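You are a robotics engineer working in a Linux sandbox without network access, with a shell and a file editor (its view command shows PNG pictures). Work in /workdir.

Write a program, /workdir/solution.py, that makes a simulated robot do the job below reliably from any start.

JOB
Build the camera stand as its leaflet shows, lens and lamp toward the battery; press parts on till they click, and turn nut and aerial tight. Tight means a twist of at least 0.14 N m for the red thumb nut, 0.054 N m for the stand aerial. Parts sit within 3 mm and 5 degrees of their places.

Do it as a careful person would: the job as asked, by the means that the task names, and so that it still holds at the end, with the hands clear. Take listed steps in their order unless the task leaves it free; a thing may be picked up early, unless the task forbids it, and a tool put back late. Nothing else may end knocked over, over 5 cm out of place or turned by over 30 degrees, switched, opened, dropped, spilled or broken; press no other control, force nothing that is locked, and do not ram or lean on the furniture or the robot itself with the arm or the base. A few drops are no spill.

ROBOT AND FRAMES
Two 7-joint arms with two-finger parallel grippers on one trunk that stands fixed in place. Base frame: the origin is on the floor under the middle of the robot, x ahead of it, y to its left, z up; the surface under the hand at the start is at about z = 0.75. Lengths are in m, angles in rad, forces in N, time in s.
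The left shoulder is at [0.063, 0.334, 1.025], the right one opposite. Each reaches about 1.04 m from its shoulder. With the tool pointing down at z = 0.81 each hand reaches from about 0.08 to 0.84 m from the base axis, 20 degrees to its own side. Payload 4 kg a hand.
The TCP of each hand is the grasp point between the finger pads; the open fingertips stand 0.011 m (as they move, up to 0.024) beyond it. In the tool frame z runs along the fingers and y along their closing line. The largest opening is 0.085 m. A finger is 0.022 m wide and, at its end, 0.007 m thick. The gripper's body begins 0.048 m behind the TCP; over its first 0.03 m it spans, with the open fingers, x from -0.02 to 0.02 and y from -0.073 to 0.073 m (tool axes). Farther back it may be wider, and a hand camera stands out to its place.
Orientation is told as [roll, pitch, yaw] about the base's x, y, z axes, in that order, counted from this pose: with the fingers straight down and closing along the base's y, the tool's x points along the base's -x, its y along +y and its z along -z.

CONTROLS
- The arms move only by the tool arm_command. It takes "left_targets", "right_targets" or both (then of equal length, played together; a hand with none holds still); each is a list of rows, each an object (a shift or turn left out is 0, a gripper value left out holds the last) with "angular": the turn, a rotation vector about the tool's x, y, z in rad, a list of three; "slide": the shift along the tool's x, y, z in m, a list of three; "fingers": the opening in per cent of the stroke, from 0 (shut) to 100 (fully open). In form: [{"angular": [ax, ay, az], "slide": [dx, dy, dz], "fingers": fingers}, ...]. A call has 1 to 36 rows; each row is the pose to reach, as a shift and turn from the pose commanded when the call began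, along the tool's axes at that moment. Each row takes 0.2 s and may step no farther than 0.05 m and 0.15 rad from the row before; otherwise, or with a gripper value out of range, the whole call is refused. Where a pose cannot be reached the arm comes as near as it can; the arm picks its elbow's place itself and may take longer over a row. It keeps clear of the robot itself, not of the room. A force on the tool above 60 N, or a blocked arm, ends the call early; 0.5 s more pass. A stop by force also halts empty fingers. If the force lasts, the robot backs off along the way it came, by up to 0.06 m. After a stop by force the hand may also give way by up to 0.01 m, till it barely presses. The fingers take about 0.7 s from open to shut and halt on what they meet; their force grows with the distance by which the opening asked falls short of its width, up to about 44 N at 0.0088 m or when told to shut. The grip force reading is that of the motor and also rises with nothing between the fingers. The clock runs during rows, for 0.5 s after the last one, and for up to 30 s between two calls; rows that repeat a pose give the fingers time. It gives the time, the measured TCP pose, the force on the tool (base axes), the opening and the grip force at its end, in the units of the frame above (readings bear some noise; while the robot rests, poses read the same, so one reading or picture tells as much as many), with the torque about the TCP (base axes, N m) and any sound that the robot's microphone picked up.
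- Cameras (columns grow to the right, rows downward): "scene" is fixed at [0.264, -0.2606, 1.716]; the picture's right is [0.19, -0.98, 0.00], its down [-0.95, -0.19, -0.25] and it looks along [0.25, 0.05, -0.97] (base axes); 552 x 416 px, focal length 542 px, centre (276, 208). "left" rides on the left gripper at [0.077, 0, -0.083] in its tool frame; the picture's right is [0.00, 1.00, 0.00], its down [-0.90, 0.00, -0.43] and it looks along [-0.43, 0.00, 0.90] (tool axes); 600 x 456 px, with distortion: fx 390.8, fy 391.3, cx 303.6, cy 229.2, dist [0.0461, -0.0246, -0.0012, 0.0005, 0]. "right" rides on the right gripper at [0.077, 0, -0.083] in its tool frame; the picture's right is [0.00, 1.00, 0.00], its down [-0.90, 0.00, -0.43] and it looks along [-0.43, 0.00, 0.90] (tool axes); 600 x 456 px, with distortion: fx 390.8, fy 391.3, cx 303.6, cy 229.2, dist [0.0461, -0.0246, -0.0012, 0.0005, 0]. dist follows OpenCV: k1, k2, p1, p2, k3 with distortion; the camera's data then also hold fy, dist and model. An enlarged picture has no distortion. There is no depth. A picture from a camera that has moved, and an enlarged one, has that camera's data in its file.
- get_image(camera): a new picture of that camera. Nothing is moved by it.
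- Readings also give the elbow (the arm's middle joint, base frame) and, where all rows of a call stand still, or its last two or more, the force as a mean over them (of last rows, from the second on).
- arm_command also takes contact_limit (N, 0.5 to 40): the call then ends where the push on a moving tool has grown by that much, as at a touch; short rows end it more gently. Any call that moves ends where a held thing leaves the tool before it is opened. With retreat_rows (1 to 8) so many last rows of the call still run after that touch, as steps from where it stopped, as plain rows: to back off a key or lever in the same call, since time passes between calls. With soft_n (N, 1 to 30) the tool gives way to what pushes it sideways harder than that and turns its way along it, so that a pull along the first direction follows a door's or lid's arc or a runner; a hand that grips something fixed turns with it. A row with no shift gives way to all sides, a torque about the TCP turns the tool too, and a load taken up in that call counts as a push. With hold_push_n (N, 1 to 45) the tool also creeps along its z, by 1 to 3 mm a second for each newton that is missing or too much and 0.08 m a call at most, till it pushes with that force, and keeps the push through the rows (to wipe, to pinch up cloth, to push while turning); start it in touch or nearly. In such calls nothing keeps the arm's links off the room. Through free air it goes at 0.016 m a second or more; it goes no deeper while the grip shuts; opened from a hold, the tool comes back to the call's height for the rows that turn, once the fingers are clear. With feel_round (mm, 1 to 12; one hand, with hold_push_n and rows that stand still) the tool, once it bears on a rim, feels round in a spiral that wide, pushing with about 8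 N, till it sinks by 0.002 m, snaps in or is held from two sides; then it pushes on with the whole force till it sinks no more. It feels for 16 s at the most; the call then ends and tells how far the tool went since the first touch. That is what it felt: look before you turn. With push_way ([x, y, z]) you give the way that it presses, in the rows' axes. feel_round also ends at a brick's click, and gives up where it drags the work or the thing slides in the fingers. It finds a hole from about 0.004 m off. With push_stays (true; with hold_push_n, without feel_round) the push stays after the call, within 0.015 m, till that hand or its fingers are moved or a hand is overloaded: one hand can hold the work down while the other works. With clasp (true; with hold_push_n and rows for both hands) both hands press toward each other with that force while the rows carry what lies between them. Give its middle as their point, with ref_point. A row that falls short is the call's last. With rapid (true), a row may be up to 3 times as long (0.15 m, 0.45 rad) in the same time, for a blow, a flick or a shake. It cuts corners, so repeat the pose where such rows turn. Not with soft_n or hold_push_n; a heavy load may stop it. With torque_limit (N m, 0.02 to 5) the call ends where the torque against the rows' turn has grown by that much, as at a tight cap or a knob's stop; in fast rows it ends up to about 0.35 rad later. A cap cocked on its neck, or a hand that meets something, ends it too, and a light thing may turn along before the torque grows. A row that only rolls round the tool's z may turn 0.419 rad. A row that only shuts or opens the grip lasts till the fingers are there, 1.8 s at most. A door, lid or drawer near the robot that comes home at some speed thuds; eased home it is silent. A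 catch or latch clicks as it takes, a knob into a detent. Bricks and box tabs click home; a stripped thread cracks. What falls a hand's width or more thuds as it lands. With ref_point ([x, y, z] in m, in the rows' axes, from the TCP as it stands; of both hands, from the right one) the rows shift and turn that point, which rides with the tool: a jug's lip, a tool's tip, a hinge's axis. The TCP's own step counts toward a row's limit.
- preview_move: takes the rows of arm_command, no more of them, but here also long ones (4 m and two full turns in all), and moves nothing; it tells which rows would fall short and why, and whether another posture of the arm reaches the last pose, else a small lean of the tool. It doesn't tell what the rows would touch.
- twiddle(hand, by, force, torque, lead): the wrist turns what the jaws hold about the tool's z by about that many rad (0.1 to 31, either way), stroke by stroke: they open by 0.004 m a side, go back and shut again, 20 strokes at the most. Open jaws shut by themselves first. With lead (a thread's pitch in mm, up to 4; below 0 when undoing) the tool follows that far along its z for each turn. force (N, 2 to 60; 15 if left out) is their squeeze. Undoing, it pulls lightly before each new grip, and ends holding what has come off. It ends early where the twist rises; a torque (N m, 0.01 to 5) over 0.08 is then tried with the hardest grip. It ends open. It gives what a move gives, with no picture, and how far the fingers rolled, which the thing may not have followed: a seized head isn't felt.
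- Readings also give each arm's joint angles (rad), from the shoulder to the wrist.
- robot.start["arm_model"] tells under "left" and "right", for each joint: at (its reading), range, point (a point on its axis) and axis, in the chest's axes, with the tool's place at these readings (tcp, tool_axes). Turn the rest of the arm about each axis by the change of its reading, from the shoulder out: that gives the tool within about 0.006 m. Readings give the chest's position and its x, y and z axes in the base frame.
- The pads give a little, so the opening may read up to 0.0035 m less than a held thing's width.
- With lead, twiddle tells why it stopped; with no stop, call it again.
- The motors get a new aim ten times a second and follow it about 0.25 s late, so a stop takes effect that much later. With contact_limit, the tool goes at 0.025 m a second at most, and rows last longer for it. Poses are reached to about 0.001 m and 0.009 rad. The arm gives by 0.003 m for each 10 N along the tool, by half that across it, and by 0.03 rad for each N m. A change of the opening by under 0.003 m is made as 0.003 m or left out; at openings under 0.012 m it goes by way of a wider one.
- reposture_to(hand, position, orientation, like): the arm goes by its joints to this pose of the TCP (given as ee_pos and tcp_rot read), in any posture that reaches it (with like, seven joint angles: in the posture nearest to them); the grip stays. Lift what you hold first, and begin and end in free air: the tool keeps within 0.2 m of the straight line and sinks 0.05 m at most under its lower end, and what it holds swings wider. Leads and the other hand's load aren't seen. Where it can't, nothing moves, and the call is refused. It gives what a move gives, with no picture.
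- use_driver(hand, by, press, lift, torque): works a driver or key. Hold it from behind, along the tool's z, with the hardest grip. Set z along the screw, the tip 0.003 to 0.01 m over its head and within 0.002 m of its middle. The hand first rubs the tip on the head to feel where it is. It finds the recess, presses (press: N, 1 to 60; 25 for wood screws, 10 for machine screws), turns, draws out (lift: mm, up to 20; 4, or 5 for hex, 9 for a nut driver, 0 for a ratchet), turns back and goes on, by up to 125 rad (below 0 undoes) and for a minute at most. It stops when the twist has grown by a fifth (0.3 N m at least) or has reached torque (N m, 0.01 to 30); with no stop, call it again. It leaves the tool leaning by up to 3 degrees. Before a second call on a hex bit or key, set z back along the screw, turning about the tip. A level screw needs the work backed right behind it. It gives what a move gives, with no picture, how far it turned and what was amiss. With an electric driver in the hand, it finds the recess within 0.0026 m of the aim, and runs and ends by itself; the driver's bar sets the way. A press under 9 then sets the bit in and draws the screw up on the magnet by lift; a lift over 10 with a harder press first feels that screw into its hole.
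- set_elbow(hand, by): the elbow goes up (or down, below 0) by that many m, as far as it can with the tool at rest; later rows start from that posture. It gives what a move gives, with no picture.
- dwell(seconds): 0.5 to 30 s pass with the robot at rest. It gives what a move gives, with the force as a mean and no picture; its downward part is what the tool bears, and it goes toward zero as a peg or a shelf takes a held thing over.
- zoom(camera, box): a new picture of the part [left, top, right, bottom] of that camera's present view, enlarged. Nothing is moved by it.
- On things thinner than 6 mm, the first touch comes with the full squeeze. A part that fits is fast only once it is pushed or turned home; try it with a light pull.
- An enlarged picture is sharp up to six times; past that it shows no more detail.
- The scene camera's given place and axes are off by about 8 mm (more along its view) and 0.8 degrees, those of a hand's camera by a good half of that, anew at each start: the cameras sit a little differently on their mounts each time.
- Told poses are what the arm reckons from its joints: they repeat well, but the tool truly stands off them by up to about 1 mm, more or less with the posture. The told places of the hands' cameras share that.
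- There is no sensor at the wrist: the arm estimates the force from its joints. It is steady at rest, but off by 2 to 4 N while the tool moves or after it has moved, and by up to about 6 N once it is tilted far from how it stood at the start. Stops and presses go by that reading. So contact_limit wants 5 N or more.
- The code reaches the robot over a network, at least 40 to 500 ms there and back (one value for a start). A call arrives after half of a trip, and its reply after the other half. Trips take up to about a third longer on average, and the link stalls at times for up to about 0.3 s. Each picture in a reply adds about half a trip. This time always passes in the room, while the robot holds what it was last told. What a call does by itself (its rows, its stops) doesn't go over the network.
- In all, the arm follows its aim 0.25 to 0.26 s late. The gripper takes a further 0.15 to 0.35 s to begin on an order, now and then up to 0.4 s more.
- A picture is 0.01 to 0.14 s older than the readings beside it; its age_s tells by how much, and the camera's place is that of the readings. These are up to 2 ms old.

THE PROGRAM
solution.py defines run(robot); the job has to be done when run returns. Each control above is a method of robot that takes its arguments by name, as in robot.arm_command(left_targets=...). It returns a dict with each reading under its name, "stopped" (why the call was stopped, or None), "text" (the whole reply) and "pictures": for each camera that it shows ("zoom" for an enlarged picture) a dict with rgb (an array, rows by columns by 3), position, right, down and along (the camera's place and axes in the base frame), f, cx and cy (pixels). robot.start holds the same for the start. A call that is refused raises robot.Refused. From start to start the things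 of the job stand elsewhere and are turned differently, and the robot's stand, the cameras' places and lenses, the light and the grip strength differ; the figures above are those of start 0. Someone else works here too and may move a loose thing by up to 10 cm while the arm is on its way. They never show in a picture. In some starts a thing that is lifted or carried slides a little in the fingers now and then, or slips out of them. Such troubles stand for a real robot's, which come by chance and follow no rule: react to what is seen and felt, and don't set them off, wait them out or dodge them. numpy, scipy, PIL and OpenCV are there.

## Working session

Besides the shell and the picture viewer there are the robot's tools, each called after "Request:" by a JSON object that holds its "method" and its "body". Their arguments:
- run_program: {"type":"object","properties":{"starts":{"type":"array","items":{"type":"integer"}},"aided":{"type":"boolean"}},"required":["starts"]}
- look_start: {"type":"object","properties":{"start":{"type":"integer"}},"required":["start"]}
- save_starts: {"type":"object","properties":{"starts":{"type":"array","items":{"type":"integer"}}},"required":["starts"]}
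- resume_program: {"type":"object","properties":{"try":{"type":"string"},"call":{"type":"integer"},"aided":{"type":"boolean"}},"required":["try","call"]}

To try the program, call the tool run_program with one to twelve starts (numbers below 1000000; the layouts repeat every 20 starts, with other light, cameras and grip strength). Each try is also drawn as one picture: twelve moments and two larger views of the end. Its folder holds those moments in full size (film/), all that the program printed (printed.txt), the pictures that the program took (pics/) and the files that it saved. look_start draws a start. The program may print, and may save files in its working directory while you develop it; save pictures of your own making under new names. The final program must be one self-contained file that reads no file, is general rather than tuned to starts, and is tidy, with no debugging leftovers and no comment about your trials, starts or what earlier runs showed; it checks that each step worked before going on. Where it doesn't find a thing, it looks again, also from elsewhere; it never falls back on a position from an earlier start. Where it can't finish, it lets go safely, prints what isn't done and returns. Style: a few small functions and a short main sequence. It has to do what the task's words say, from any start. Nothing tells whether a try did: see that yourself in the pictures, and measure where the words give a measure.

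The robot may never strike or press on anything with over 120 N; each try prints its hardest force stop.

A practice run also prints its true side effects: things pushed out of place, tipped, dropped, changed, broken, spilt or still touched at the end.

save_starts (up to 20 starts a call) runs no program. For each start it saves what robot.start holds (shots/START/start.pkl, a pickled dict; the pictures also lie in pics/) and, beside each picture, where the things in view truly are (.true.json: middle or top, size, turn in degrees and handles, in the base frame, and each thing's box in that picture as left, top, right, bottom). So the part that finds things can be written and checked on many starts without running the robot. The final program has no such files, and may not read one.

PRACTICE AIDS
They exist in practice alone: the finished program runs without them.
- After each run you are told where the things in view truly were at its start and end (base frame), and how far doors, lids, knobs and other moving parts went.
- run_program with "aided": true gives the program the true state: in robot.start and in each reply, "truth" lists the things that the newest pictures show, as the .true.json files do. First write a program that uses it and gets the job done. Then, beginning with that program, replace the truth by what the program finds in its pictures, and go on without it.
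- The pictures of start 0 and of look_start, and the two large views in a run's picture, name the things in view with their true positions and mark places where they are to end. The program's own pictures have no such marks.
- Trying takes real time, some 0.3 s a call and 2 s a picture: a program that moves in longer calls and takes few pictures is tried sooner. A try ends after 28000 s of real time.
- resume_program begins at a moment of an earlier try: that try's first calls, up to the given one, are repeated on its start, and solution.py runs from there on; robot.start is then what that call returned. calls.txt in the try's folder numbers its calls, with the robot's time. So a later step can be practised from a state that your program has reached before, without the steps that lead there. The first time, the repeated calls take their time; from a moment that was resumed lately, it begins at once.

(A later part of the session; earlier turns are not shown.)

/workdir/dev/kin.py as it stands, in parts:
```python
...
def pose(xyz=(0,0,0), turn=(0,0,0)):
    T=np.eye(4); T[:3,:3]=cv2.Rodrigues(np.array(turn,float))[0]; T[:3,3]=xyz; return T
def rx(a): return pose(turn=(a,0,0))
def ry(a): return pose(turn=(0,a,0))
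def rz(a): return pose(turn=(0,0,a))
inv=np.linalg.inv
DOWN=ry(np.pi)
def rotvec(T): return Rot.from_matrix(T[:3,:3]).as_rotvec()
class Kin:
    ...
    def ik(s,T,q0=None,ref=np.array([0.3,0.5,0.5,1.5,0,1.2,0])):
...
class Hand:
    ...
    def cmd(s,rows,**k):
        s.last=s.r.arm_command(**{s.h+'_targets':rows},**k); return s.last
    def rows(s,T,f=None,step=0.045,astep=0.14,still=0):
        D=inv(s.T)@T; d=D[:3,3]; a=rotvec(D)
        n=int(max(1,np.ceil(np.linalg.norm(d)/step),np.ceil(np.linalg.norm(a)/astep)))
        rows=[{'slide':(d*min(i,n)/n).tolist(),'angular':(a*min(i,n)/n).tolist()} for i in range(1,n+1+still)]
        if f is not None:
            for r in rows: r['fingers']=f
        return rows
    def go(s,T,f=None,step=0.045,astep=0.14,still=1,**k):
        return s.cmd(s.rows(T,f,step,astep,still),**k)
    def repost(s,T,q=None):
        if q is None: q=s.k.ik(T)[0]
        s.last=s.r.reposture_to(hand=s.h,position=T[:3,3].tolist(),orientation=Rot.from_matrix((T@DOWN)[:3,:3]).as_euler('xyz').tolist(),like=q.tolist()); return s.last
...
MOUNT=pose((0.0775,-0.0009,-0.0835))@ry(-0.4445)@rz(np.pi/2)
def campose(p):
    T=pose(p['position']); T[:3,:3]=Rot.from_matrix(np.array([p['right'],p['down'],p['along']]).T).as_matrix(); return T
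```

View /workdir/tmp/a.png

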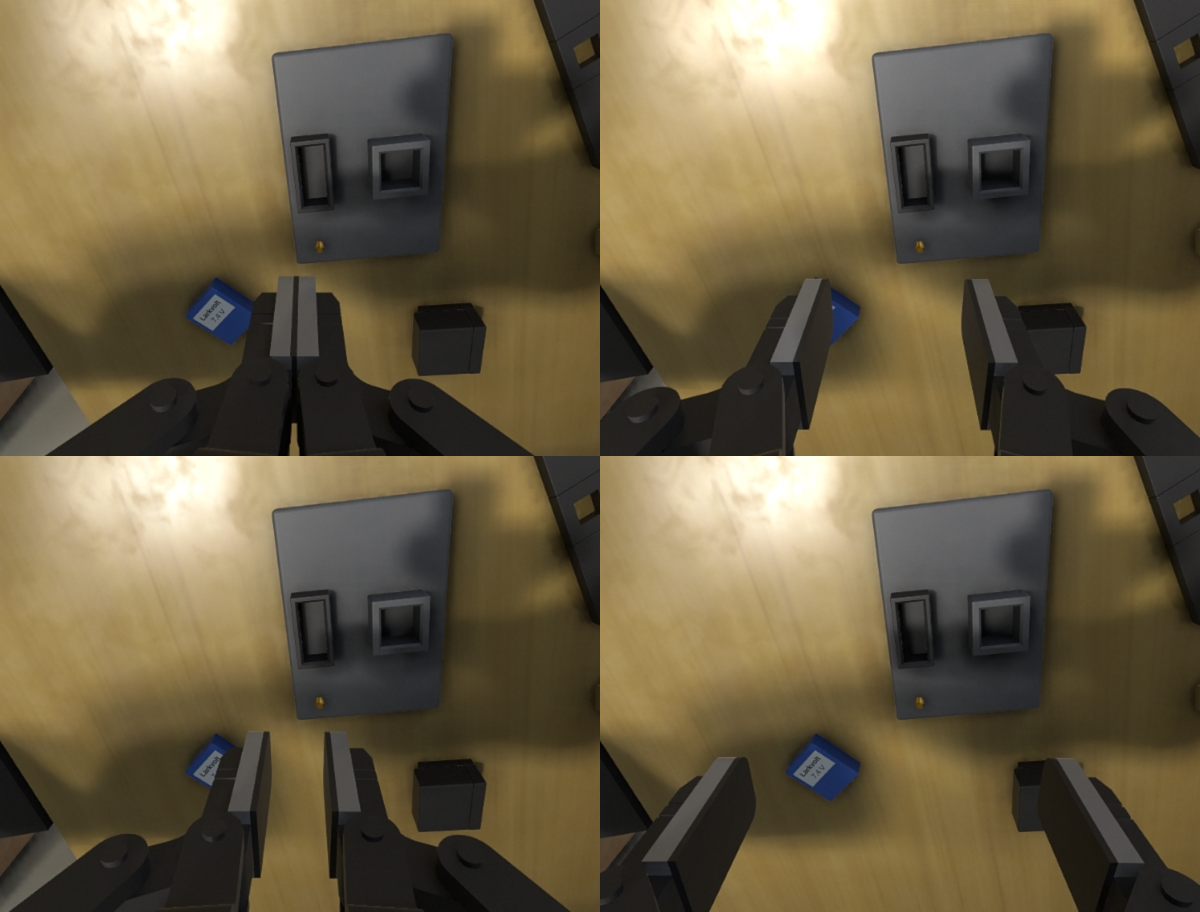

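```bash
cd /workdir; cat dev/kin.py > solution.py; cat >> solution.py <<'E'
def run(robot):
    a=Hand(robot,'right'); l=Hand(robot,'left')
    r=l.go(pose((0.35,0.45,1.1))@DOWN)
    T=pose((0.45,-0.3,1.0))@rz(1.0)@DOWN; a.repost(T)
    out=[]
    for ax in range(3):
        T0=a.T; L=[]
        for i in range(14):
            s=[0,0,0]; s[ax]=0.00025
            r=a.cmd([{'slide':s}]); L.append((a.T[:3,3]-T0[:3,3])*1000)
        print('slide',ax,T0[:3,3]); print(np.array(L).T.round(1))
    for ax in (0,2):
        T0=a.T; L=[]
        for i in range(12):
            s=[0,0,0]; s[ax]=0.002
            r=a.cmd([{'angular':s}]); L.append(rotvec(a.T@inv(T0))*1000)
        print('ang',ax); print(np.array(L).T.round(0))
    views=[]
    def shot(name,P,yaw,tilt,d,size):
        R=rz(yaw)@ry(tilt)@DOWN
        T=pose(P)@R; T[:3,3]=P-(R@MOUNT@[0,0,d,1])[:3]
        q,e,m=a.k.ik(T)
        if e>1e-3 or m<0.05 or T[2,3]<0.87 or (T[0,3]>0.66) : return
        a.go(pose((0,0,max(0,0.96-a.T[2,3])))@a.T)
        U=T.copy(); U[2,3]=max(U[2,3],0.95)
        try: a.repost(U)
        except robot.Refused as e: print(e); return
        a.go(T,still=2)
        w=size*0.6*390/d
        z=robot.zoom(camera='right',box=[int(303-w),int(229-w*0.85),int(303+w),int(229+w*0.85)])['pictures']['zoom']
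        views.append((name,z,a.T,a.q))
    for yaw in (0,1.3,2.6,3.9,5.2):
        shot('foot',np.array([0.495,-0.308,0.77]),yaw,0,0.25,0.19)
        shot('foot',np.array([0.495,-0.308,0.77]),yaw,-0.4,0.3,0.19)
    shot('foot',np.array([0.495,-0.308,0.77]),1.5,0.4,0.35,0.19)
    for n,P,s in [('battery',[0.359,-0.415,0.758],0.07),('lamp',[0.541,-0.476,0.766],0.08),('column',[0.678,-0.412,0.815],0.12),('bridge',[0.641,-0.268,0.759],0.17),('nut',[0.593,-0.142,0.757],0.06),('mic',[0.497,-0.174,0.758],0.07),('camera',[0.397,-0.103,0.768],0.08),('rack',[0.56,-0.075,0.78],0.2)]:
        for yaw,t in ((0,-0.5),(0.8,0),(1.9,-0.55),(3.2,-0.3),(4.9,-0.55)):
            shot(n,np.array(P),yaw,t,0.28,s)
    pickle.dump(views,open('views.pkl','wb')); print(len(views))
E
```

```text
(no output)
```

Request:
{"method": "run_program", "body": {"starts": [0]}}

```text
start 0: the program ran to its end; ended at 447 s after 240 calls; force stops 0; side effects: none; picture: runs/009_start0/film.png
truly, at the start (base frame, m): stand foot middle [0.495, -0.308, 0.77], turned -96.0 degrees; stand bridge middle [0.641, -0.268, 0.759], turned -68.0 degrees; lamp filter middle [0.615, -0.075, 0.781], turned 0.0 degrees; stand battery middle [0.359, -0.415, 0.758], turned -142.0 degrees; stand aerial middle [0.555, -0.075, 0.791], turned -90.0 degrees; stand column middle [0.678, -0.412, 0.805], turned -85.0 degrees; red thumb nut middle [0.593, -0.142, 0.757], turned -15.0 degrees; stand camera middle [0.397, -0.103, 0.768], turned -34.0 degrees; stand lamp middle [0.541, -0.476, 0.766], turned -97.0 degrees; plug-in microphone middle [0.497, -0.174, 0.758], turned -171.0 degrees; thumb nut middle [0.46, 0.05, 0.757], turned -90.0 degrees; pack cover middle [0.48, 0.2, 0.754],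 turned -90.0 degrees; contact board middle [0.605, 0.05, 0.754], turned 0.0 degrees; pack base middle [0.565, 0.2, 0.8], turned -90.0 degrees; battery cell middle [0.69, 0.119, 0.786], turned -90.0 degrees; battery cell middle [0.69, 0.152, 0.786], turned -90.0 degrees
truly, at the end (base frame, m): stand foot middle [0.495, -0.308, 0.77], turned -96.0 degrees; stand bridge middle [0.641, -0.268, 0.759], turned -68.0 degrees; lamp filter middle [0.615, -0.075, 0.781], turned 0.0 degrees; stand battery middle [0.359, -0.415, 0.758], turned -142.0 degrees; stand aerial middle [0.555, -0.075, 0.791], turned -90.0 degrees; stand column middle [0.678, -0.412, 0.805], turned -85.0 degrees; red thumb nut middle [0.593, -0.142, 0.757], turned -15.0 degrees; stand camera middle [0.397, -0.103, 0.768], turned -34.0 degrees; stand lamp middle [0.541, -0.476, 0.766], turned -97.0 degrees; plug-in microphone middle [0.497, -0.174, 0.758], turned -171.0 degrees; thumb nut middle [0.46, 0.05, 0.757], turned -90.0 degrees; contact board middle [0.605, 0.05, 0.754], turned 0.0 degrees; battery cell middle [0.69, 0.119, 0.786], turned -90.0 degrees; pack base middle [0.565, 0.2, 0.8], turned -90.0 degrees; battery cell middle [0.69, 0.152, 0.786], turned -90.0 degrees; pack cover middle [0.48, 0.2, 0.754], turned -90.0 degrees
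slide 0 [ 0.4494 -0.2994  0.9998]
[[ 0.4  0.4  0.4  0.4  0.4  0.4 -0.6 -0.5 -0.5 -0.5 -0.5 -0.5 -0.5 -1.4]
 [-1.  -1.  -1.  -1.  -1.  -1.  -2.4 -2.3 -2.3 -2.3 -2.3 -2.3 -2.3 -3.4]
 [ 0.1  0.1  0.1  0.1  0.1  0.1  0.   0.1  0.1  0.1  0.1  0.1  0.1  0.1]]
slide 1 [ 0.448  -0.3028  0.9999]
[[ 0.   0.  -0.1 -0.1 -0.1 -0.1 -0.1 -1.2 -1.1 -1.4 -1.4 -1.4 -1.4 -1.4]
 [ 0.2  0.2  1.   1.   1.   1.   1.   0.8  0.8  1.9  1.7  1.8  1.7  1.7]
 [ 0.1  0.1 -0.1  0.   0.   0.   0.   0.   0.  -0.1  0.   0.   0.   0. ]]
slide 2 [ 0.4466 -0.3011  0.9999]
[[ 0.   0.   0.  -0.2 -0.1 -0.1 -0.1 -0.1  0.2  0.1  0.2  0.2  0.2  0.2]
 [ 0.   0.   0.1  0.3  0.3  0.3  0.3  0.3  0.3  0.3  0.3  0.2  0.3  0.2]
 [ 0.   0.   0.  -1.1 -1.1 -1.  -1.  -1.  -2.3 -2.3 -2.2 -2.2 -2.3 -3. ]]
ang 0
[[  0.   2.   2.   2.  -7.  -7.  -7.  -6.  -6.  -6. -15. -15.]
 [  2.  -7.  -7.  -7. -10. -10. -10. -18. -18. -18. -19. -19.]
 [ -0.  -0.  -0.  -0.   0.   0.   0.  -0.  -0.  -0.   0.   0.]]
ang 2
[[ -0.  -0.  -0.   0.   0.   0.   0.   0.   0.   0.   0.   0.]
 [ -0.  -0.  -0.  -1.  -1.  -1.  -1.  -1.  -1.  -1.  -1.  -1.]
 [  0.   0.   0.  -8.  -8.  -8.  -8.  -8. -18. -18. -18. -18.]]
43
```

```bash
cd /workdir; cat > dev/vis.py <<'E'
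from kin import *
MM=0.001
def apply(T,P): return P@T[:3,:3].T+T[:3,3]
def unit(v): return v/np.maximum(np.linalg.norm(v,axis=-1,keepdims=True),1e-12)
def rect(sx,sy): return np.array([[1,-1],[1,1],[-1,1],[-1,-1]])*[sx/2,sy/2]
def ring(d,n=24):
    a=(np.arange(n)+.5)*2*np.pi/n; return np.c_[np.cos(a),np.sin(a)]*d/2
class Solid:
    def __init__(s,low,high,z0,z1,colour=None,at=np.eye(4),bevel=0.,flat=False):
        n=len(low); s.colour=colour; s.flat=flat
        B=apply(at,np.c_[low,[z0]*n]*MM); T=apply(at,np.c_[high,[z1]*n]*MM); up=np.tile(at[:3,2],(n,1))
        B2,T2=np.roll(B,-1,0),np.roll(T,-1,0)
        side=unit(np.cross(B2-B,T-B)) if not flat else up
        s.corners=np.r_[B,T]
        s.normals=np.r_[side,up[:1],-up[:1]]; s.offsets=(s.normals*np.r_[B,T[:1],B[:1]]).sum(1)
        s.edges=[(T,T2,side,up,1)] if flat else [(T,T2,side,up,1),(B,B2,side,-up,1),(B,T,np.roll(side,1,0),side,n<13)]
        s.bevel=bevel*MM
def at(x=0,y=0,z=0): return pose((x*MM,y*MM,z*MM))
def box(sx,sy,z0,z1,c=None,p=np.eye(4),bevel=0): return Solid(rect(sx,sy),rect(sx,sy),z0,z1,c,p,bevel)
def rod(d0,d1,z0,z1,c=None,p=np.eye(4),n=24): return Solid(ring(d0,n),ring(d1,n),z0,z1,c,p)
def mark(shape,p,c=None): return Solid(shape,shape,0,0,c,p,flat=True)
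class Model:
    def __init__(s,solids,counts=None,spacing=1.5):
        s.solids=[x for x in solids if not x.flat]; rows=[]; s.counts=[]
        for x in solids:
            for A,B,N1,N2,sharp in x.edges:
                for a,b,n1,n2 in zip(A,B,N1,N2):
                    n=counts[len(s.counts)] if counts else max(1,int(np.linalg.norm(b-a)/MM/spacing)); s.counts.append(n)
                    for u in (np.arange(n)+.5)/n: rows.append(np.r_[a+u*(b-a),unit(b-a),n1,n2,sharp,x.bevel])
        R=np.array(rows); s.p,s.t,s.n1,s.n2,s.sharp,s.bevel=R[:,:3],R[:,3:6],R[:,6:9],R[:,9:12],R[:,12]>0,R[:,13:]
    def hides(s,P,eye):
        hid=np.zeros(len(P),bool); D=unit(eye-P)
        for x in s.solids:
            gap=x.offsets-0.00005-P@x.normals.T; rate=D@x.normals.T
            t=gap/np.where(np.abs(rate)<1e-9,1e-9,rate)
            enter=np.where(rate<0,t,-1).max(1); leave=np.where(rate>=0,t,9).min(1)
            hid|=(leave>np.maximum(enter,0.0002))&(enter<np.linalg.norm(eye-P,axis=1))
        return hid
    def contour(s,eye):
        ray=unit(eye-s.p); f1=(ray*s.n1).sum(1)>0; f2=(ray*s.n2).sum(1)>0
        rim=f1!=f2; keep=rim|(f1&f2&s.sharp)
        keep[keep]=~s.hides(s.p[keep],eye)
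        out=s.n1+s.n2; m=unit(np.cross(ray,s.t)); m*=np.sign((m*out).sum(1))[:,None]
        P=s.p+s.bevel*(np.where(rim[:,None],m,unit(out))-out)
        return keep,P,rim
class View:
    eye=np.eye(4)
    def __init__(s,pic):
        s.rgb=pic['rgb']; s.f=pic['f']; s.c=np.array([pic['cx'],pic['cy']]); s.told=campose(pic)
        if 'dist' in pic:
            K=np.array([[pic['f'],0,pic['cx']],[0,pic['fy'],pic['cy']],[0,0,1]]); K2=K.copy(); K2[1,1]=s.f
            s.rgb=cv2.undistort(s.rgb,K,np.array(pic['dist']),None,K2)
        s.img=cv2.GaussianBlur(np.log(s.rgb.astype(np.float32)+25),(0,0),0.8)
    @property
    def cam(s): return s.told@View.eye
    def px(s,Pc): return s.c+s.f*Pc[...,:2]/Pc[...,2:]
    def inside(s,uv,m=3): return (uv>m).all(-1)&(uv<np.array(s.img.shape[1::-1])-1-m).all(-1)
    def edges(s,uv,n,reach):
        k=np.arange(-reach-2,reach+3)
        t=n[:,::-1]*[1,-1]; prof=0
        for a in (-2,0,2):
            g=((uv+a*t)[:,None]+k[None,:,None]*n[:,None]).astype(np.float32)
            prof=prof+cv2.remap(s.img,g[...,0],g[...,1],cv2.INTER_LINEAR,borderMode=cv2.BORDER_REPLICATE)/3
        G=np.linalg.norm(prof[:,2:]-prof[:,:-2],axis=2); k=k[2:-2]
        a,b,c=G[:,:-2],G[:,1:-1],G[:,2:]
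        sc=np.where((b>=a)&(b>c),b/(b+0.15),0)*np.exp(-(k/reach)**2)
        j=sc.argmax(1); i=np.arange(len(uv)); a,b,c=a[i,j],b[i,j],c[i,j]
        return k[j]+np.clip(0.5*(a-c)/np.minimum(a-2*b+c,-1e-6),-.5,.5),np.where(sc[i,j]>0,b,0)
def match(v,model,T,reach):
    C=inv(v.cam)@T; keep,P,rim=model.contour(inv(C)[:3,3])
    Pc=apply(C,P); uv=v.px(Pc); keep&=v.inside(uv)&(Pc[:,2]>0.02)
    idx=np.flatnonzero(keep)
    if len(idx)<3: return None
    d=unit(v.px(apply(C,P[idx]+1e-4*model.t[idx]))-uv[idx]); n=d[:,::-1]*[1,-1]
    scale=v.f/Pc[idx,2].mean()
    off,st=v.edges(uv[idx],n,int(max(2,round(reach*scale))))
    return idx,uv[idx]+off[:,None]*n,n,st,scale,rim[idx]
def draw(v,model,T,img=None,k=2,col=(0,255,0)):
    if img is None: img=cv2.resize(np.clip(255*(v.rgb/255.)**0.7,0,255).astype(np.uint8),None,fx=k,fy=k)
    C=inv(v.cam)@T; keep,P,rim=model.contour(inv(C)[:3,3]); Pc=apply(C,P); keep&=Pc[:,2]>0.02
    for u in v.px(Pc[keep]): cv2.circle(img,tuple(np.round(((u+.5)*k-.5)*8).astype(int).tolist()),7,col,-1,cv2.LINE_AA,3)
    return img
def sheet(ims,fn,n=3,w=600):
    from PIL import Image
    h=int(w*0.8); ims=[cv2.resize(i,(w,h),interpolation=cv2.INTER_AREA) for i in ims]
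    while len(ims)%n: ims.append(ims[0]*0)
    Image.fromarray(np.vstack([np.hstack(ims[i:i+n]) for i in range(0,len(ims),n)])).save(fn)
def bundle(views,build,x0,reaches=(4,3,2,1.5,1,1,.7,.7),verbose=True):
    """build(x)->(solids,T,eye); x in mm / mrad"""
    x=np.array(x0,float)
    for reach in reaches:
        sol,T,View.eye=build(x); m=Model(sol); M=[match(v,m,T,reach*MM) for v in views]
        def res(x):
            sol,T,View.eye=build(x); m2=Model(sol,m.counts); out=[]
            for v,a in zip(views,M):
                if a is None: continue
                C=inv(v.cam)@T; P=m2.contour(inv(C)[:3,3])[1][a[0]]
                out.append(((v.px(apply(C,P))-a[1])*a[2]).sum(1)/a[4]/MM)
            return np.concatenate(out)
        st=np.concatenate([a[3] for a in M if a is not None]); r=res(x)
        J=np.array([(res(x+0.01*e)-r)/0.01 for e in np.eye(len(x))]).T; J[np.abs(J)>20]=0
        d=np.zeros(len(x))
        for it in range(5):
            w=(st/(st+0.1))**2/(1+((r+J@d)/(reach/3))**2)**2
            d=-np.linalg.solve(J.T@(J*w[:,None])+1e-2*np.eye(len(x)),J.T@(w*r))
        x+=d; r=r+J@d
    if verbose: print('rms',np.sqrt((w*r*r).sum()/w.sum()).round(3),'inl',(w>0.15).mean().round(2))
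    sol,T,View.eye=build(x)
    return x
E
cat > tmp/m1.py <<'E'
import sys; sys.path.insert(0,'/workdir/dev')
from vis import *
V=pickle.load(open('/workdir/runs/009_start0/views.pkl','rb'))
print([v[0] for v in V])
vs=[View(v[1]) for v in V if v[0]=='foot']
def foot(d):
    h,sy,so,si,sz,by,bo,bo2,bi,bi2,bz,ax,ay,az,ad=d
    return [box(150,110,0,h,bevel=2),box(so,so,h,sz,p=at(0,sy),bevel=.5),mark(rect(si,si),at(0,sy,sz)),box(bo,bo2,h,bz,p=at(0,by),bevel=.5),mark(rect(bi,bi2),at(0,by,bz)),rod(ad,ad,h,az,p=at(ax,ay))]
d0=[18,15,36,27,40,-37,49,25,43,19,34,58,-38,27,6]
def build(x):
    d=x[10:] if len(x)>10 else d0
    return foot(d),pose(x[:3]*MM)@rz(x[3]*MM),pose(x[4:7]*MM,x[7:10]*MM)
x=np.array([495,-308,750,-96*17.453,0,0,0,0,0,0])
x=bundle(vs,build,x,(10,8,6,4,3,2)); print(x)
x=bundle(vs,build,np.r_[x,d0]); print(x)
s,T,_=build(x); m=Model(s)
sheet([draw(v,m,T) for v in vs[:6]],'/workdir/tmp/a.png')
E
time python3 tmp/m1.py
```

```text
['foot', 'foot', 'foot', 'foot', 'foot', 'foot', 'foot', 'foot', 'foot', 'foot', 'foot', 'battery', 'battery', 'battery', 'battery', 'lamp', 'lamp', 'lamp', 'lamp', 'lamp', 'column', 'column', 'column', 'bridge', 'bridge', 'nut', 'nut', 'nut', 'nut', 'mic', 'mic', 'mic', 'mic', 'mic', 'camera', 'camera', 'camera', 'camera', 'camera', 'rack', 'rack', 'rack', 'rack']
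rms 0.312 inl 0.68
[  494.4765  -307.5215   751.3861 -1681.5624     3.2665     0.5078     1.0276    -3.4687    -2.288      1.619 ]
rms 0.111 inl 0.54
[  494.1983  -307.4762   751.897  -1676.2284     2.9594     0.451      1.4339    -3.6967    -0.8214    -3.3331    17.5398    15.9907    35.8855    27.8616    37.5839   -36.1591    48.9771    24.7724
    43.6307    19.6883    33.8732    58.3612   -36.2439    25.7791     5.229 ]
real	0m12.705s
user	0m13.483s
sys	0m0.172s
```

View /workdir/tmp/a.png

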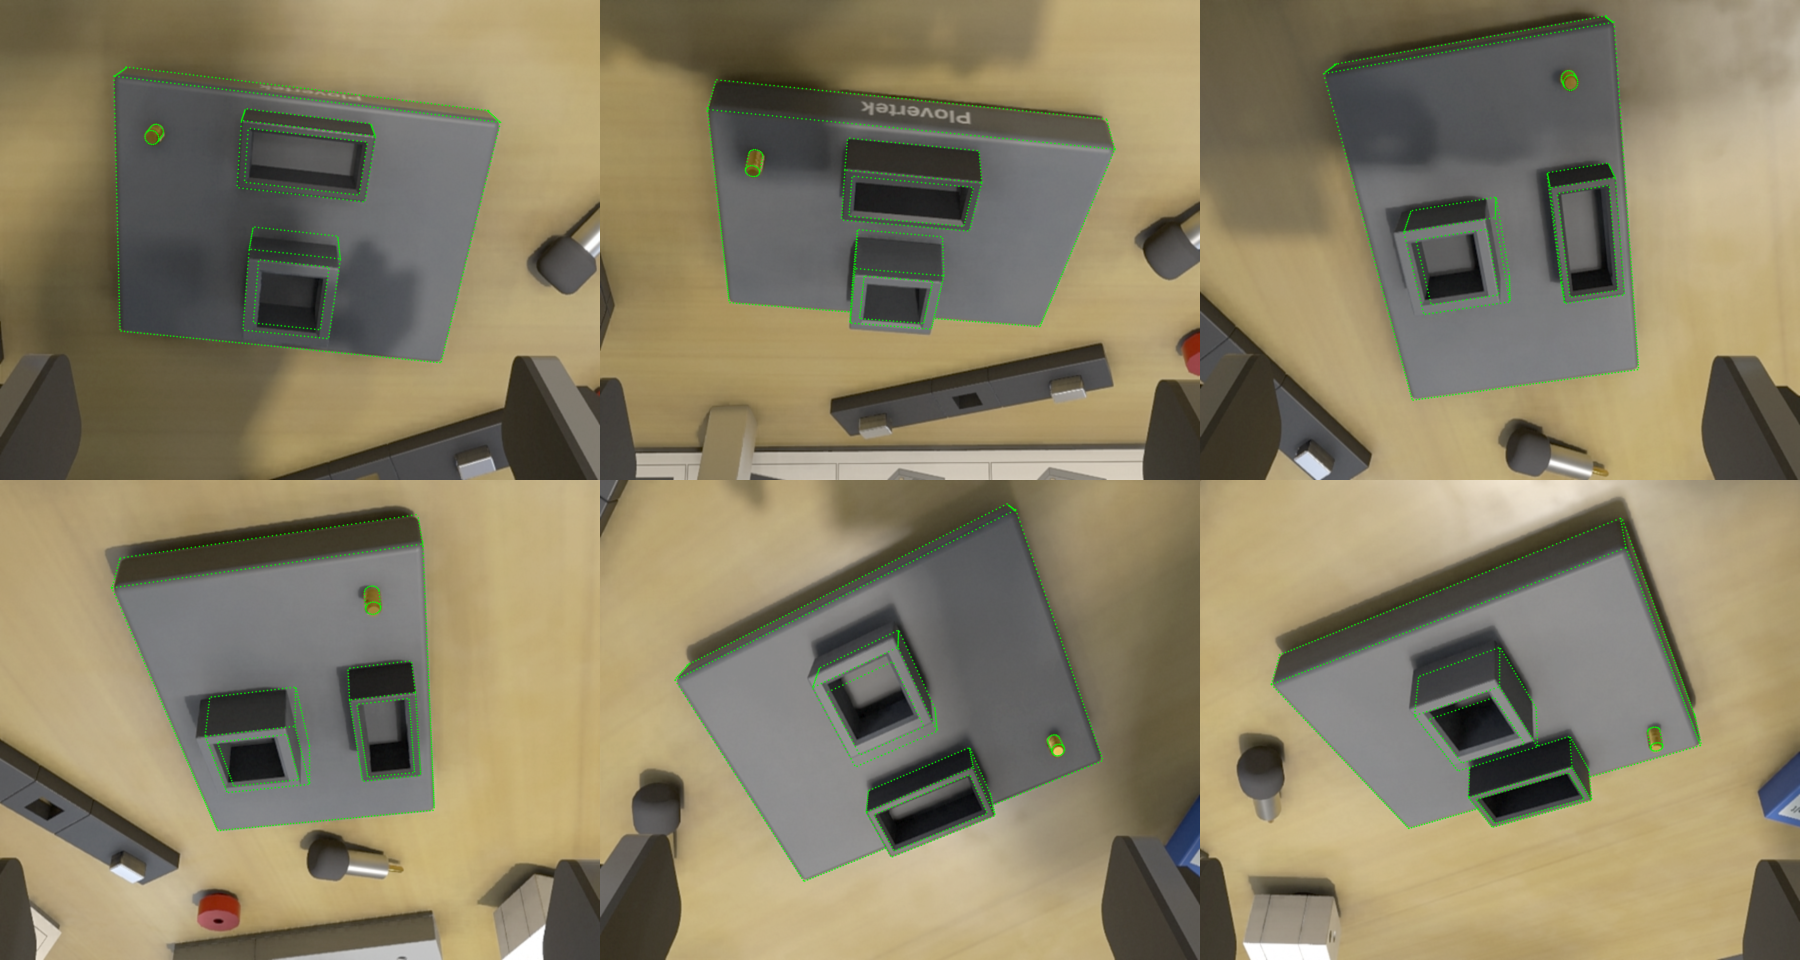

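```bash
cd /workdir; cat > tmp/m1.py <<'E'
import sys; sys.path.insert(0,'/workdir/dev')
from vis import *
V=pickle.load(open('/workdir/runs/009_start0/views.pkl','rb'))
vs=[View(v[1]) for v in V if v[0]=='foot']
def foot(d):
    h,sy,so,si,sz,by,bo,bo2,bi,bi2,bz,ax,ay,az,ad,L,W,bv,sx=d
    return [box(L,W,0,h,bevel=bv),box(so,so,h,sz,p=at(sx,sy),bevel=.5),mark(rect(si,si),at(sx,sy,sz)),box(bo,bo2,h,bz,p=at(0,by),bevel=.5),mark(rect(bi,bi2),at(0,by,bz)),rod(ad,ad,h,az,p=at(ax,ay))]
d0=[18,20,36,27,40,-36,49,25,43.6,19.6,34,58,-36,26,5.5,150,110,2,0]
def build(x):
    d=x[10:] if len(x)>10 else d0
    return foot(d),pose(x[:3]*MM)@rz(x[3]*MM),pose(x[4:7]*MM,x[7:10]*MM)
x=np.array([495,-308,750,-96*17.453,0,0,0,0,0,0])
x=bundle(vs,build,x,(10,8,6,4,3,2,1,.7)); print(x)
x=bundle(vs,build,np.r_[x,d0],(2,1.5,1,1,.7,.7)); print(x)
s,T,E=build(x); m=Model(s); pickle.dump(E,open('/workdir/tmp/eye0.pkl','wb'))
for v in vs:
    print(bundle([v],lambda y:(s,pose((y[0]*MM,y[1]*MM,0))@T@rz(y[2]*MM),E),[0,0,0],(1,1),False))
E
time python3 tmp/m1.py
cat > tmp/m2.py <<'E'
import sys; sys.path.insert(0,'/workdir/dev')
from vis import *
V=pickle.load(open('/workdir/runs/009_start0/views.pkl','rb'))
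E=pickle.load(open('/workdir/tmp/eye0.pkl','rb')); ims=[]
D=np.radians
def go(name,f,d0,x0,rest=np.eye(4),show=(0,2)):
    vs=[View(v[1]) for v in V if v[0]==name]
    def build(x):
        d=x[4:] if len(x)>4 else d0
        return f(*d),pose(x[:3]*MM)@rz(x[3]*MM)@rest,E
    x0=np.array(x0,float); x0[3]*=17.453
    x=bundle(vs,build,x0,(4,3,2,1.5)); x=bundle(vs,build,np.r_[x,d0],(2,1.5,1,1,.7,.5,.5)); print(name,x[:3].round(1),(x[3]/17.453).round(1),x[4:].round(1))
    s,T,_=build(x); m=Model(s)
    ims.extend(draw(vs[i],m,T) for i in show)
F=rx(np.pi/2)
which=sys.argv[1]
if which=='a':
  go('battery',lambda w,t,h,lw,lh,lz:[box(w,t,-h/2,h/2,bevel=1),mark(rect(lw,lh),at(0,-t/2,lz)@F)],[40,16,48,33,21,9],[359,-415,759,-142],rx(-np.pi/2))
  go('lamp',lambda w,t,h,s:[box(w,t,-h/2+s,h/2,bevel=1),box(w,t,-h/2,-h/2+s,bevel=.7)],[50,32,52,10],[541,-476,767,-97],rx(np.pi/2),(0,1,2,3,4))
  go('camera',lambda w,t,h,s,s2,hx,hy,hd,bx,by,bd:[box(w,t,-h/2+s,h/2-s2,bevel=.7),box(w,t,-h/2,-h/2+s,bevel=.7),box(w,t,h/2-s2,h/2,bevel=.7),mark(ring(hd),at(hx,hy,h/2)),mark(ring(bd),at(bx,by,h/2))],[42,30,48,10,14,0,0,6.5,13,6,7],[397,-103,773,-34],rx(np.pi/2),(0,1,2,3,4))
else:
  go('column',lambda w,h,s,sh,d,th:[box(w,w,0,h,bevel=.7),box(s,s,h,sh,bevel=.5),rod(d,d,sh,th)],[24,86,14,95,6,110],[678,-412,751,-85])
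  go('bridge',lambda L,W,h,ho,sx,sl,sw,sz:[box(L,W,0,h,bevel=.7),mark(rect(ho,ho),at(0,0,h))]+[box(sl,sw,h,sz,p=at(k*sx),bevel=.7) for k in (1,-1)],[164,30,10,14.5,60,18,11,19],[641,-268,751,-68])
  go('nut',lambda d,z,h,d2,dh:[rod(d,d,z,h,n=12),rod(d2,d2,0,z),mark(ring(dh),at(0,0,h))],[27,3,14,18,6.5],[593,-142,751,-15])
  go('mic',lambda d0,d1,d2,z1,z2,z3,z4,d3,d4:[rod(d0,d0,-29,z1),rod(d1,d1,z1,z2),rod(d3,d2,z2,z3),rod(d2,d2,z3,z4),rod(d2,d4,z4,30)],[3.5,12,21,-17,9,13,26,14,14],[497,-174,759,-41.5],ry(D(82)),(0,1,2))
  go('rack',lambda L,W,h,ax,ad0,ad1,az,fx,fw,ft,fz:[box(L,W,0,h,bevel=.7),rod(ad0,ad1,h,az,p=at(ax)),box(fw,ft,h,fz,p=at(fx),bevel=.3)],[180,34,18,-5,13,8,78,55,42,4,58],[560,-75,751,0],show=(0,2,3))
sheet(ims,'/workdir/tmp/%s.png'%which,4,450)
E
python3 tmp/m2.py a; python3 tmp/m2.py b
```

```text
rms 0.122 inl 0.52
[  494.1322  -307.5045   751.5659 -1677.7065     2.8416     0.4334     1.3049    -3.7242    -0.5568    -2.0351]
rms 0.104 inl 0.63
[  494.208   -307.507    751.1858 -1677.1742     2.9862     0.3529     2.5936    -3.7804    -0.9696    -2.6369    18.6241    19.8934    35.8953    27.482     38.2854   -36.0233    48.7574    24.8418
    43.5029    19.6022    34.3588    57.9624   -36.0784    25.9514     5.5983   149.7741   109.781      3.195     -0.0773]
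[0.027  0.0438 0.5156]
[-0.113   0.0692 -0.0021]
[-0.0339 -0.151  -0.0734]
[-0.0699  0.2722 -0.1934]
[-0.0015  0.0999 -0.2844]
[ 0.0843 -0.0139 -1.2394]
[-0.0079  0.0366  0.0355]
[ 0.2925 -0.285  -0.26  ]
[ 0.0279 -0.1773  0.1373]
[-0.0301 -0.1177  1.1012]
[ 0.1003 -0.0245 -0.4846]
rms 0.157 inl 0.77
rms 0.082 inl 0.54
battery [ 358.3 -415.1  757.8] -142.3 [39.9 16.2 48.1 31.7 25.2 11.1]
rms 0.198 inl 0.81
rms 0.092 inl 0.54
lamp [ 540.3 -476.   765.8] -96.9 [49.8 32.5 52.1  9.8]
rms 0.2 inl 0.74
rms 0.089 inl 0.63
camera [ 396.7 -103.4  771.9] -34.2 [42.2 29.4 48.4 10.2 16.1  0.2  0.2  6.4 13.1  6.2  6.7]
rms 0.193 inl 0.75
rms 0.076 inl 0.48
column [ 677.6 -410.8  750. ] -84.6 [ 24.   85.   14.   94.    5.9 108.3]
rms 0.166 inl 0.83
rms 0.057 inl 0.74
bridge [ 640.7 -267.6  749.7] -68.3 [163.4  30.    9.5  14.7  57.8  17.6  10.4  18.2]
real	0m13.969s
user	0m14.693s
sys	0m0.108s
Traceback (most recent call last):
  File "/workdir/tmp/m2.py", line 23, in <module>
    go('bridge',lambda L,W,h,ho,sx,sl,sw,sz:[box(L,W,0,h,bevel=.7),mark(rect(ho,ho),at(0,0,h))]+[box(sl,sw,h,sz,p=at(k*sx),bevel=.7) for k in (1,-1)],[164,30,10,14.5,60,18,11,19],[641,-268,751,-68])
    ~~^^^^^^^^^^^^^^^^^^^^^^^^^^^^^^^^^^^^^^^^^^^^^^^^^^^^^^^^^^^^^^^^^^^^^^^^^^^^^^^^^^^^^^^^^^^^^^^^^^^^^^^^^^^^^^^^^^^^^^^^^^^^^^^^^^^^^^^^^^^^^^^^^^^^^^^^^^^^^^^^^^^^^^^^^^^^^^^^^^^^^^^^^^^^^^^^
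  File "/workdir/tmp/m2.py", line 14, in go
    ims.extend(draw(vs[i],m,T) for i in show)
    ~~~~~~~~~~^^^^^^^^^^^^^^^^^^^^^^^^^^^^^^^
  File "/workdir/tmp/m2.py", line 14, in <genexpr>
    ims.extend(draw(vs[i],m,T) for i in show)
                    ~~^^^
IndexError: list index out of range
```

View /workdir/tmp/a.png

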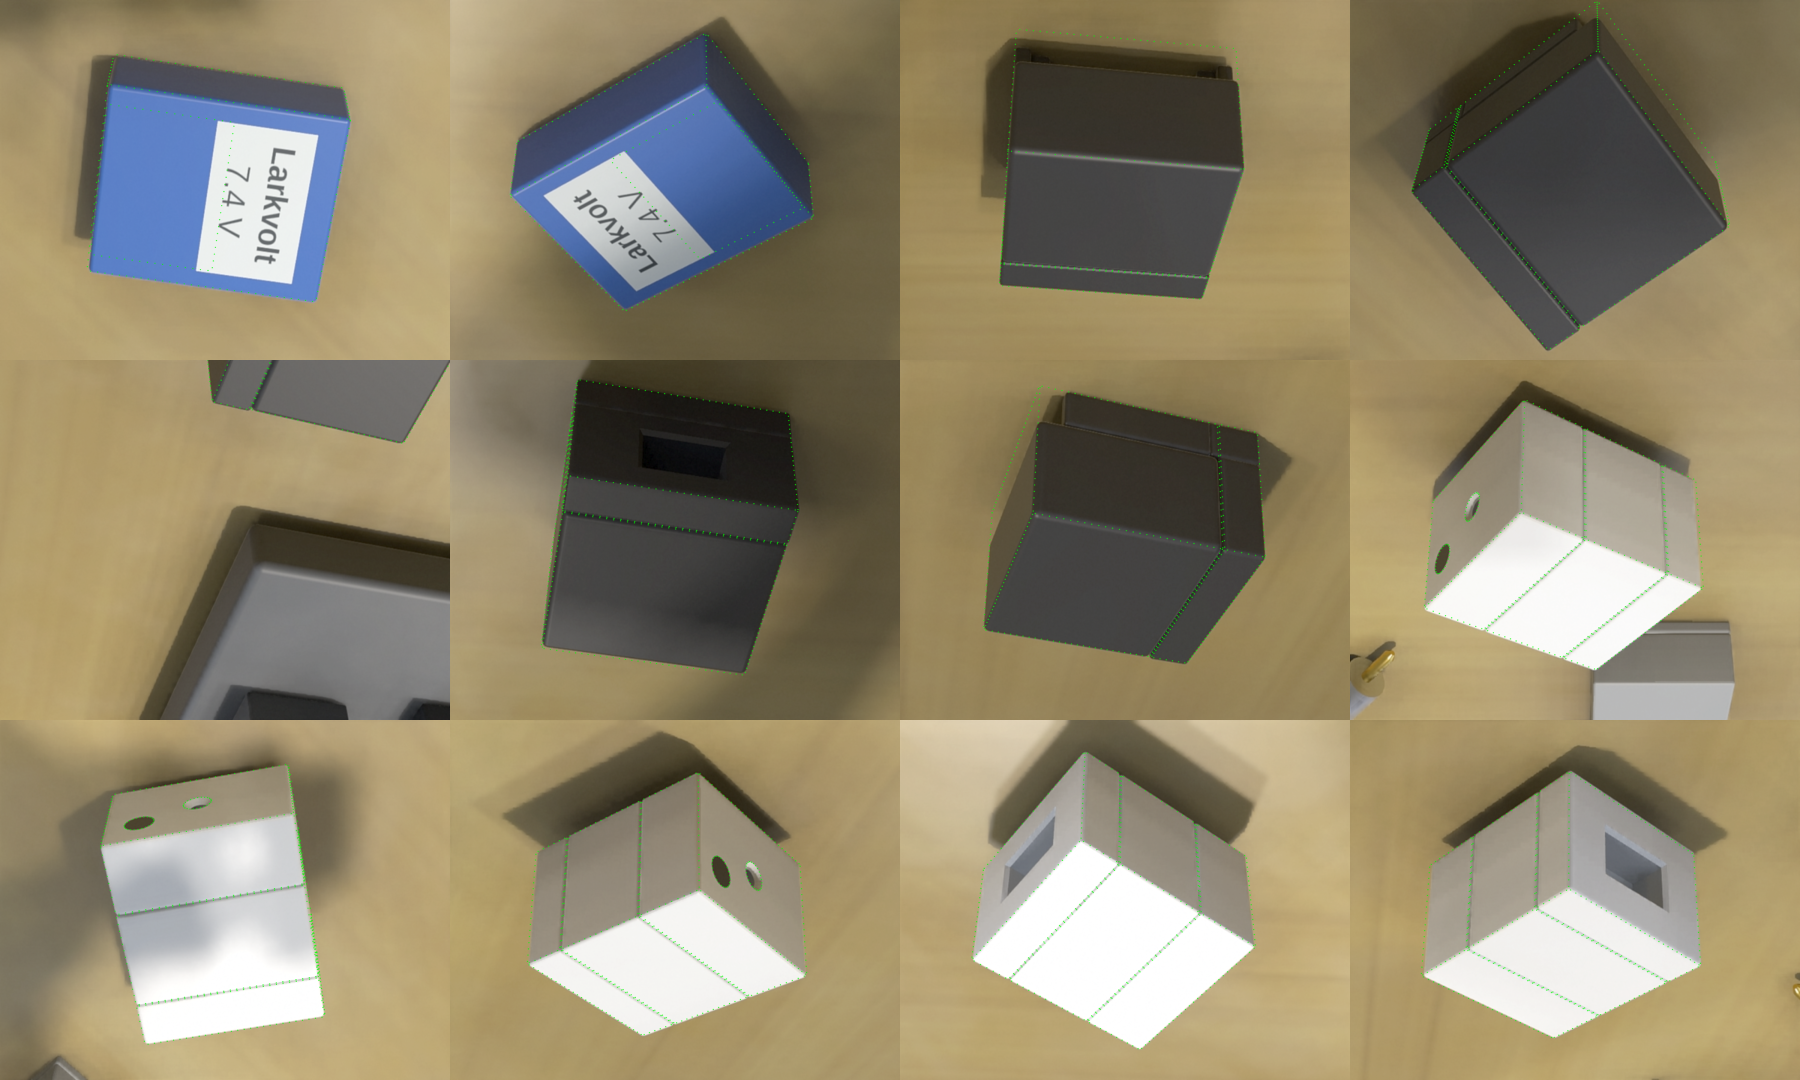

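View /workdir/tmp/b.png

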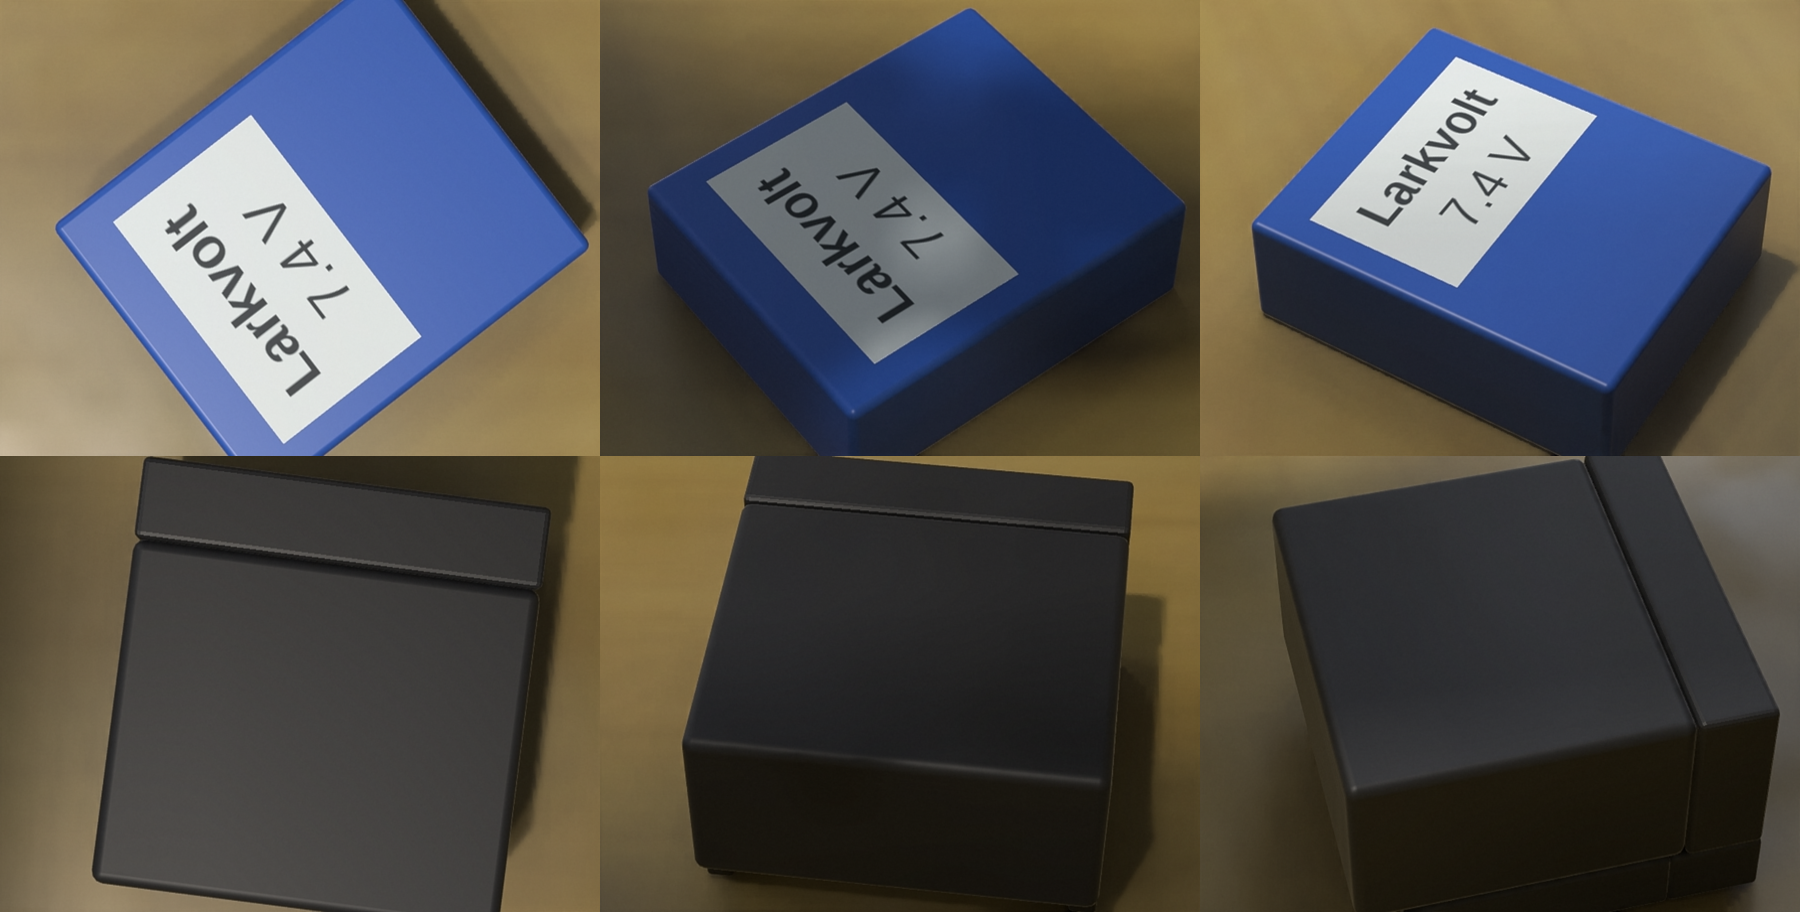

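```bash
cd /workdir; python3 - <<'E'
s=open('tmp/m2.py').read()
s=s.replace("for i in show)","for i in show if i<len(vs))").replace("[359,-415,759,-142],rx(-np.pi/2)","[359,-415,759,38],rx(-np.pi/2)")
s=s.replace("  go('lamp'","if which=='c':\n  go('lamp'").replace("else:\n","if which=='b':\n")
s=s.replace("[24,86,14,95,6,110]","[24,85,14,94,6,110]").replace("[497,-174,759,-41.5]","[497,-174,758.5,-41.5]")
open('tmp/m2.py','w').write(s)
E
python3 tmp/m2.py a; python3 tmp/m2.py b
```

```text
rms 0.211 inl 0.84
rms 0.08 inl 0.63
battery [ 358.3 -414.9  757.9] 37.8 [39.8 16.5 47.8 31.8 20.4  7.8]
rms 0.188 inl 0.75
rms 0.076 inl 0.48
column [ 677.6 -410.8  750. ] -84.6 [ 24.   85.   14.   94.    5.8 108.6]
rms 0.166 inl 0.83
rms 0.057 inl 0.74
bridge [ 640.7 -267.6  749.7] -68.3 [163.4  30.    9.5  14.7  57.8  17.6  10.4  18.2]
rms 0.207 inl 0.69
rms 0.075 inl 0.52
nut [ 592.8 -142.3  750.4] -14.9 [26.6  3.2 13.4 17.5  6.6]
rms 0.26 inl 0.66
rms 0.085 inl 0.53
mic [ 496.4 -173.7  758. ] -40.6 [  3.3  13.   20.7 -16.   10.   13.1  26.7  12.9  15.1]
rms 0.251 inl 0.43
rms 0.067 inl 0.41
rack [559.5 -75.1 748.1] 0.1 [181.4  30.1  17.2  -4.8  14.9   7.9  79.4  55.2  41.5   3.9  59. ]
```

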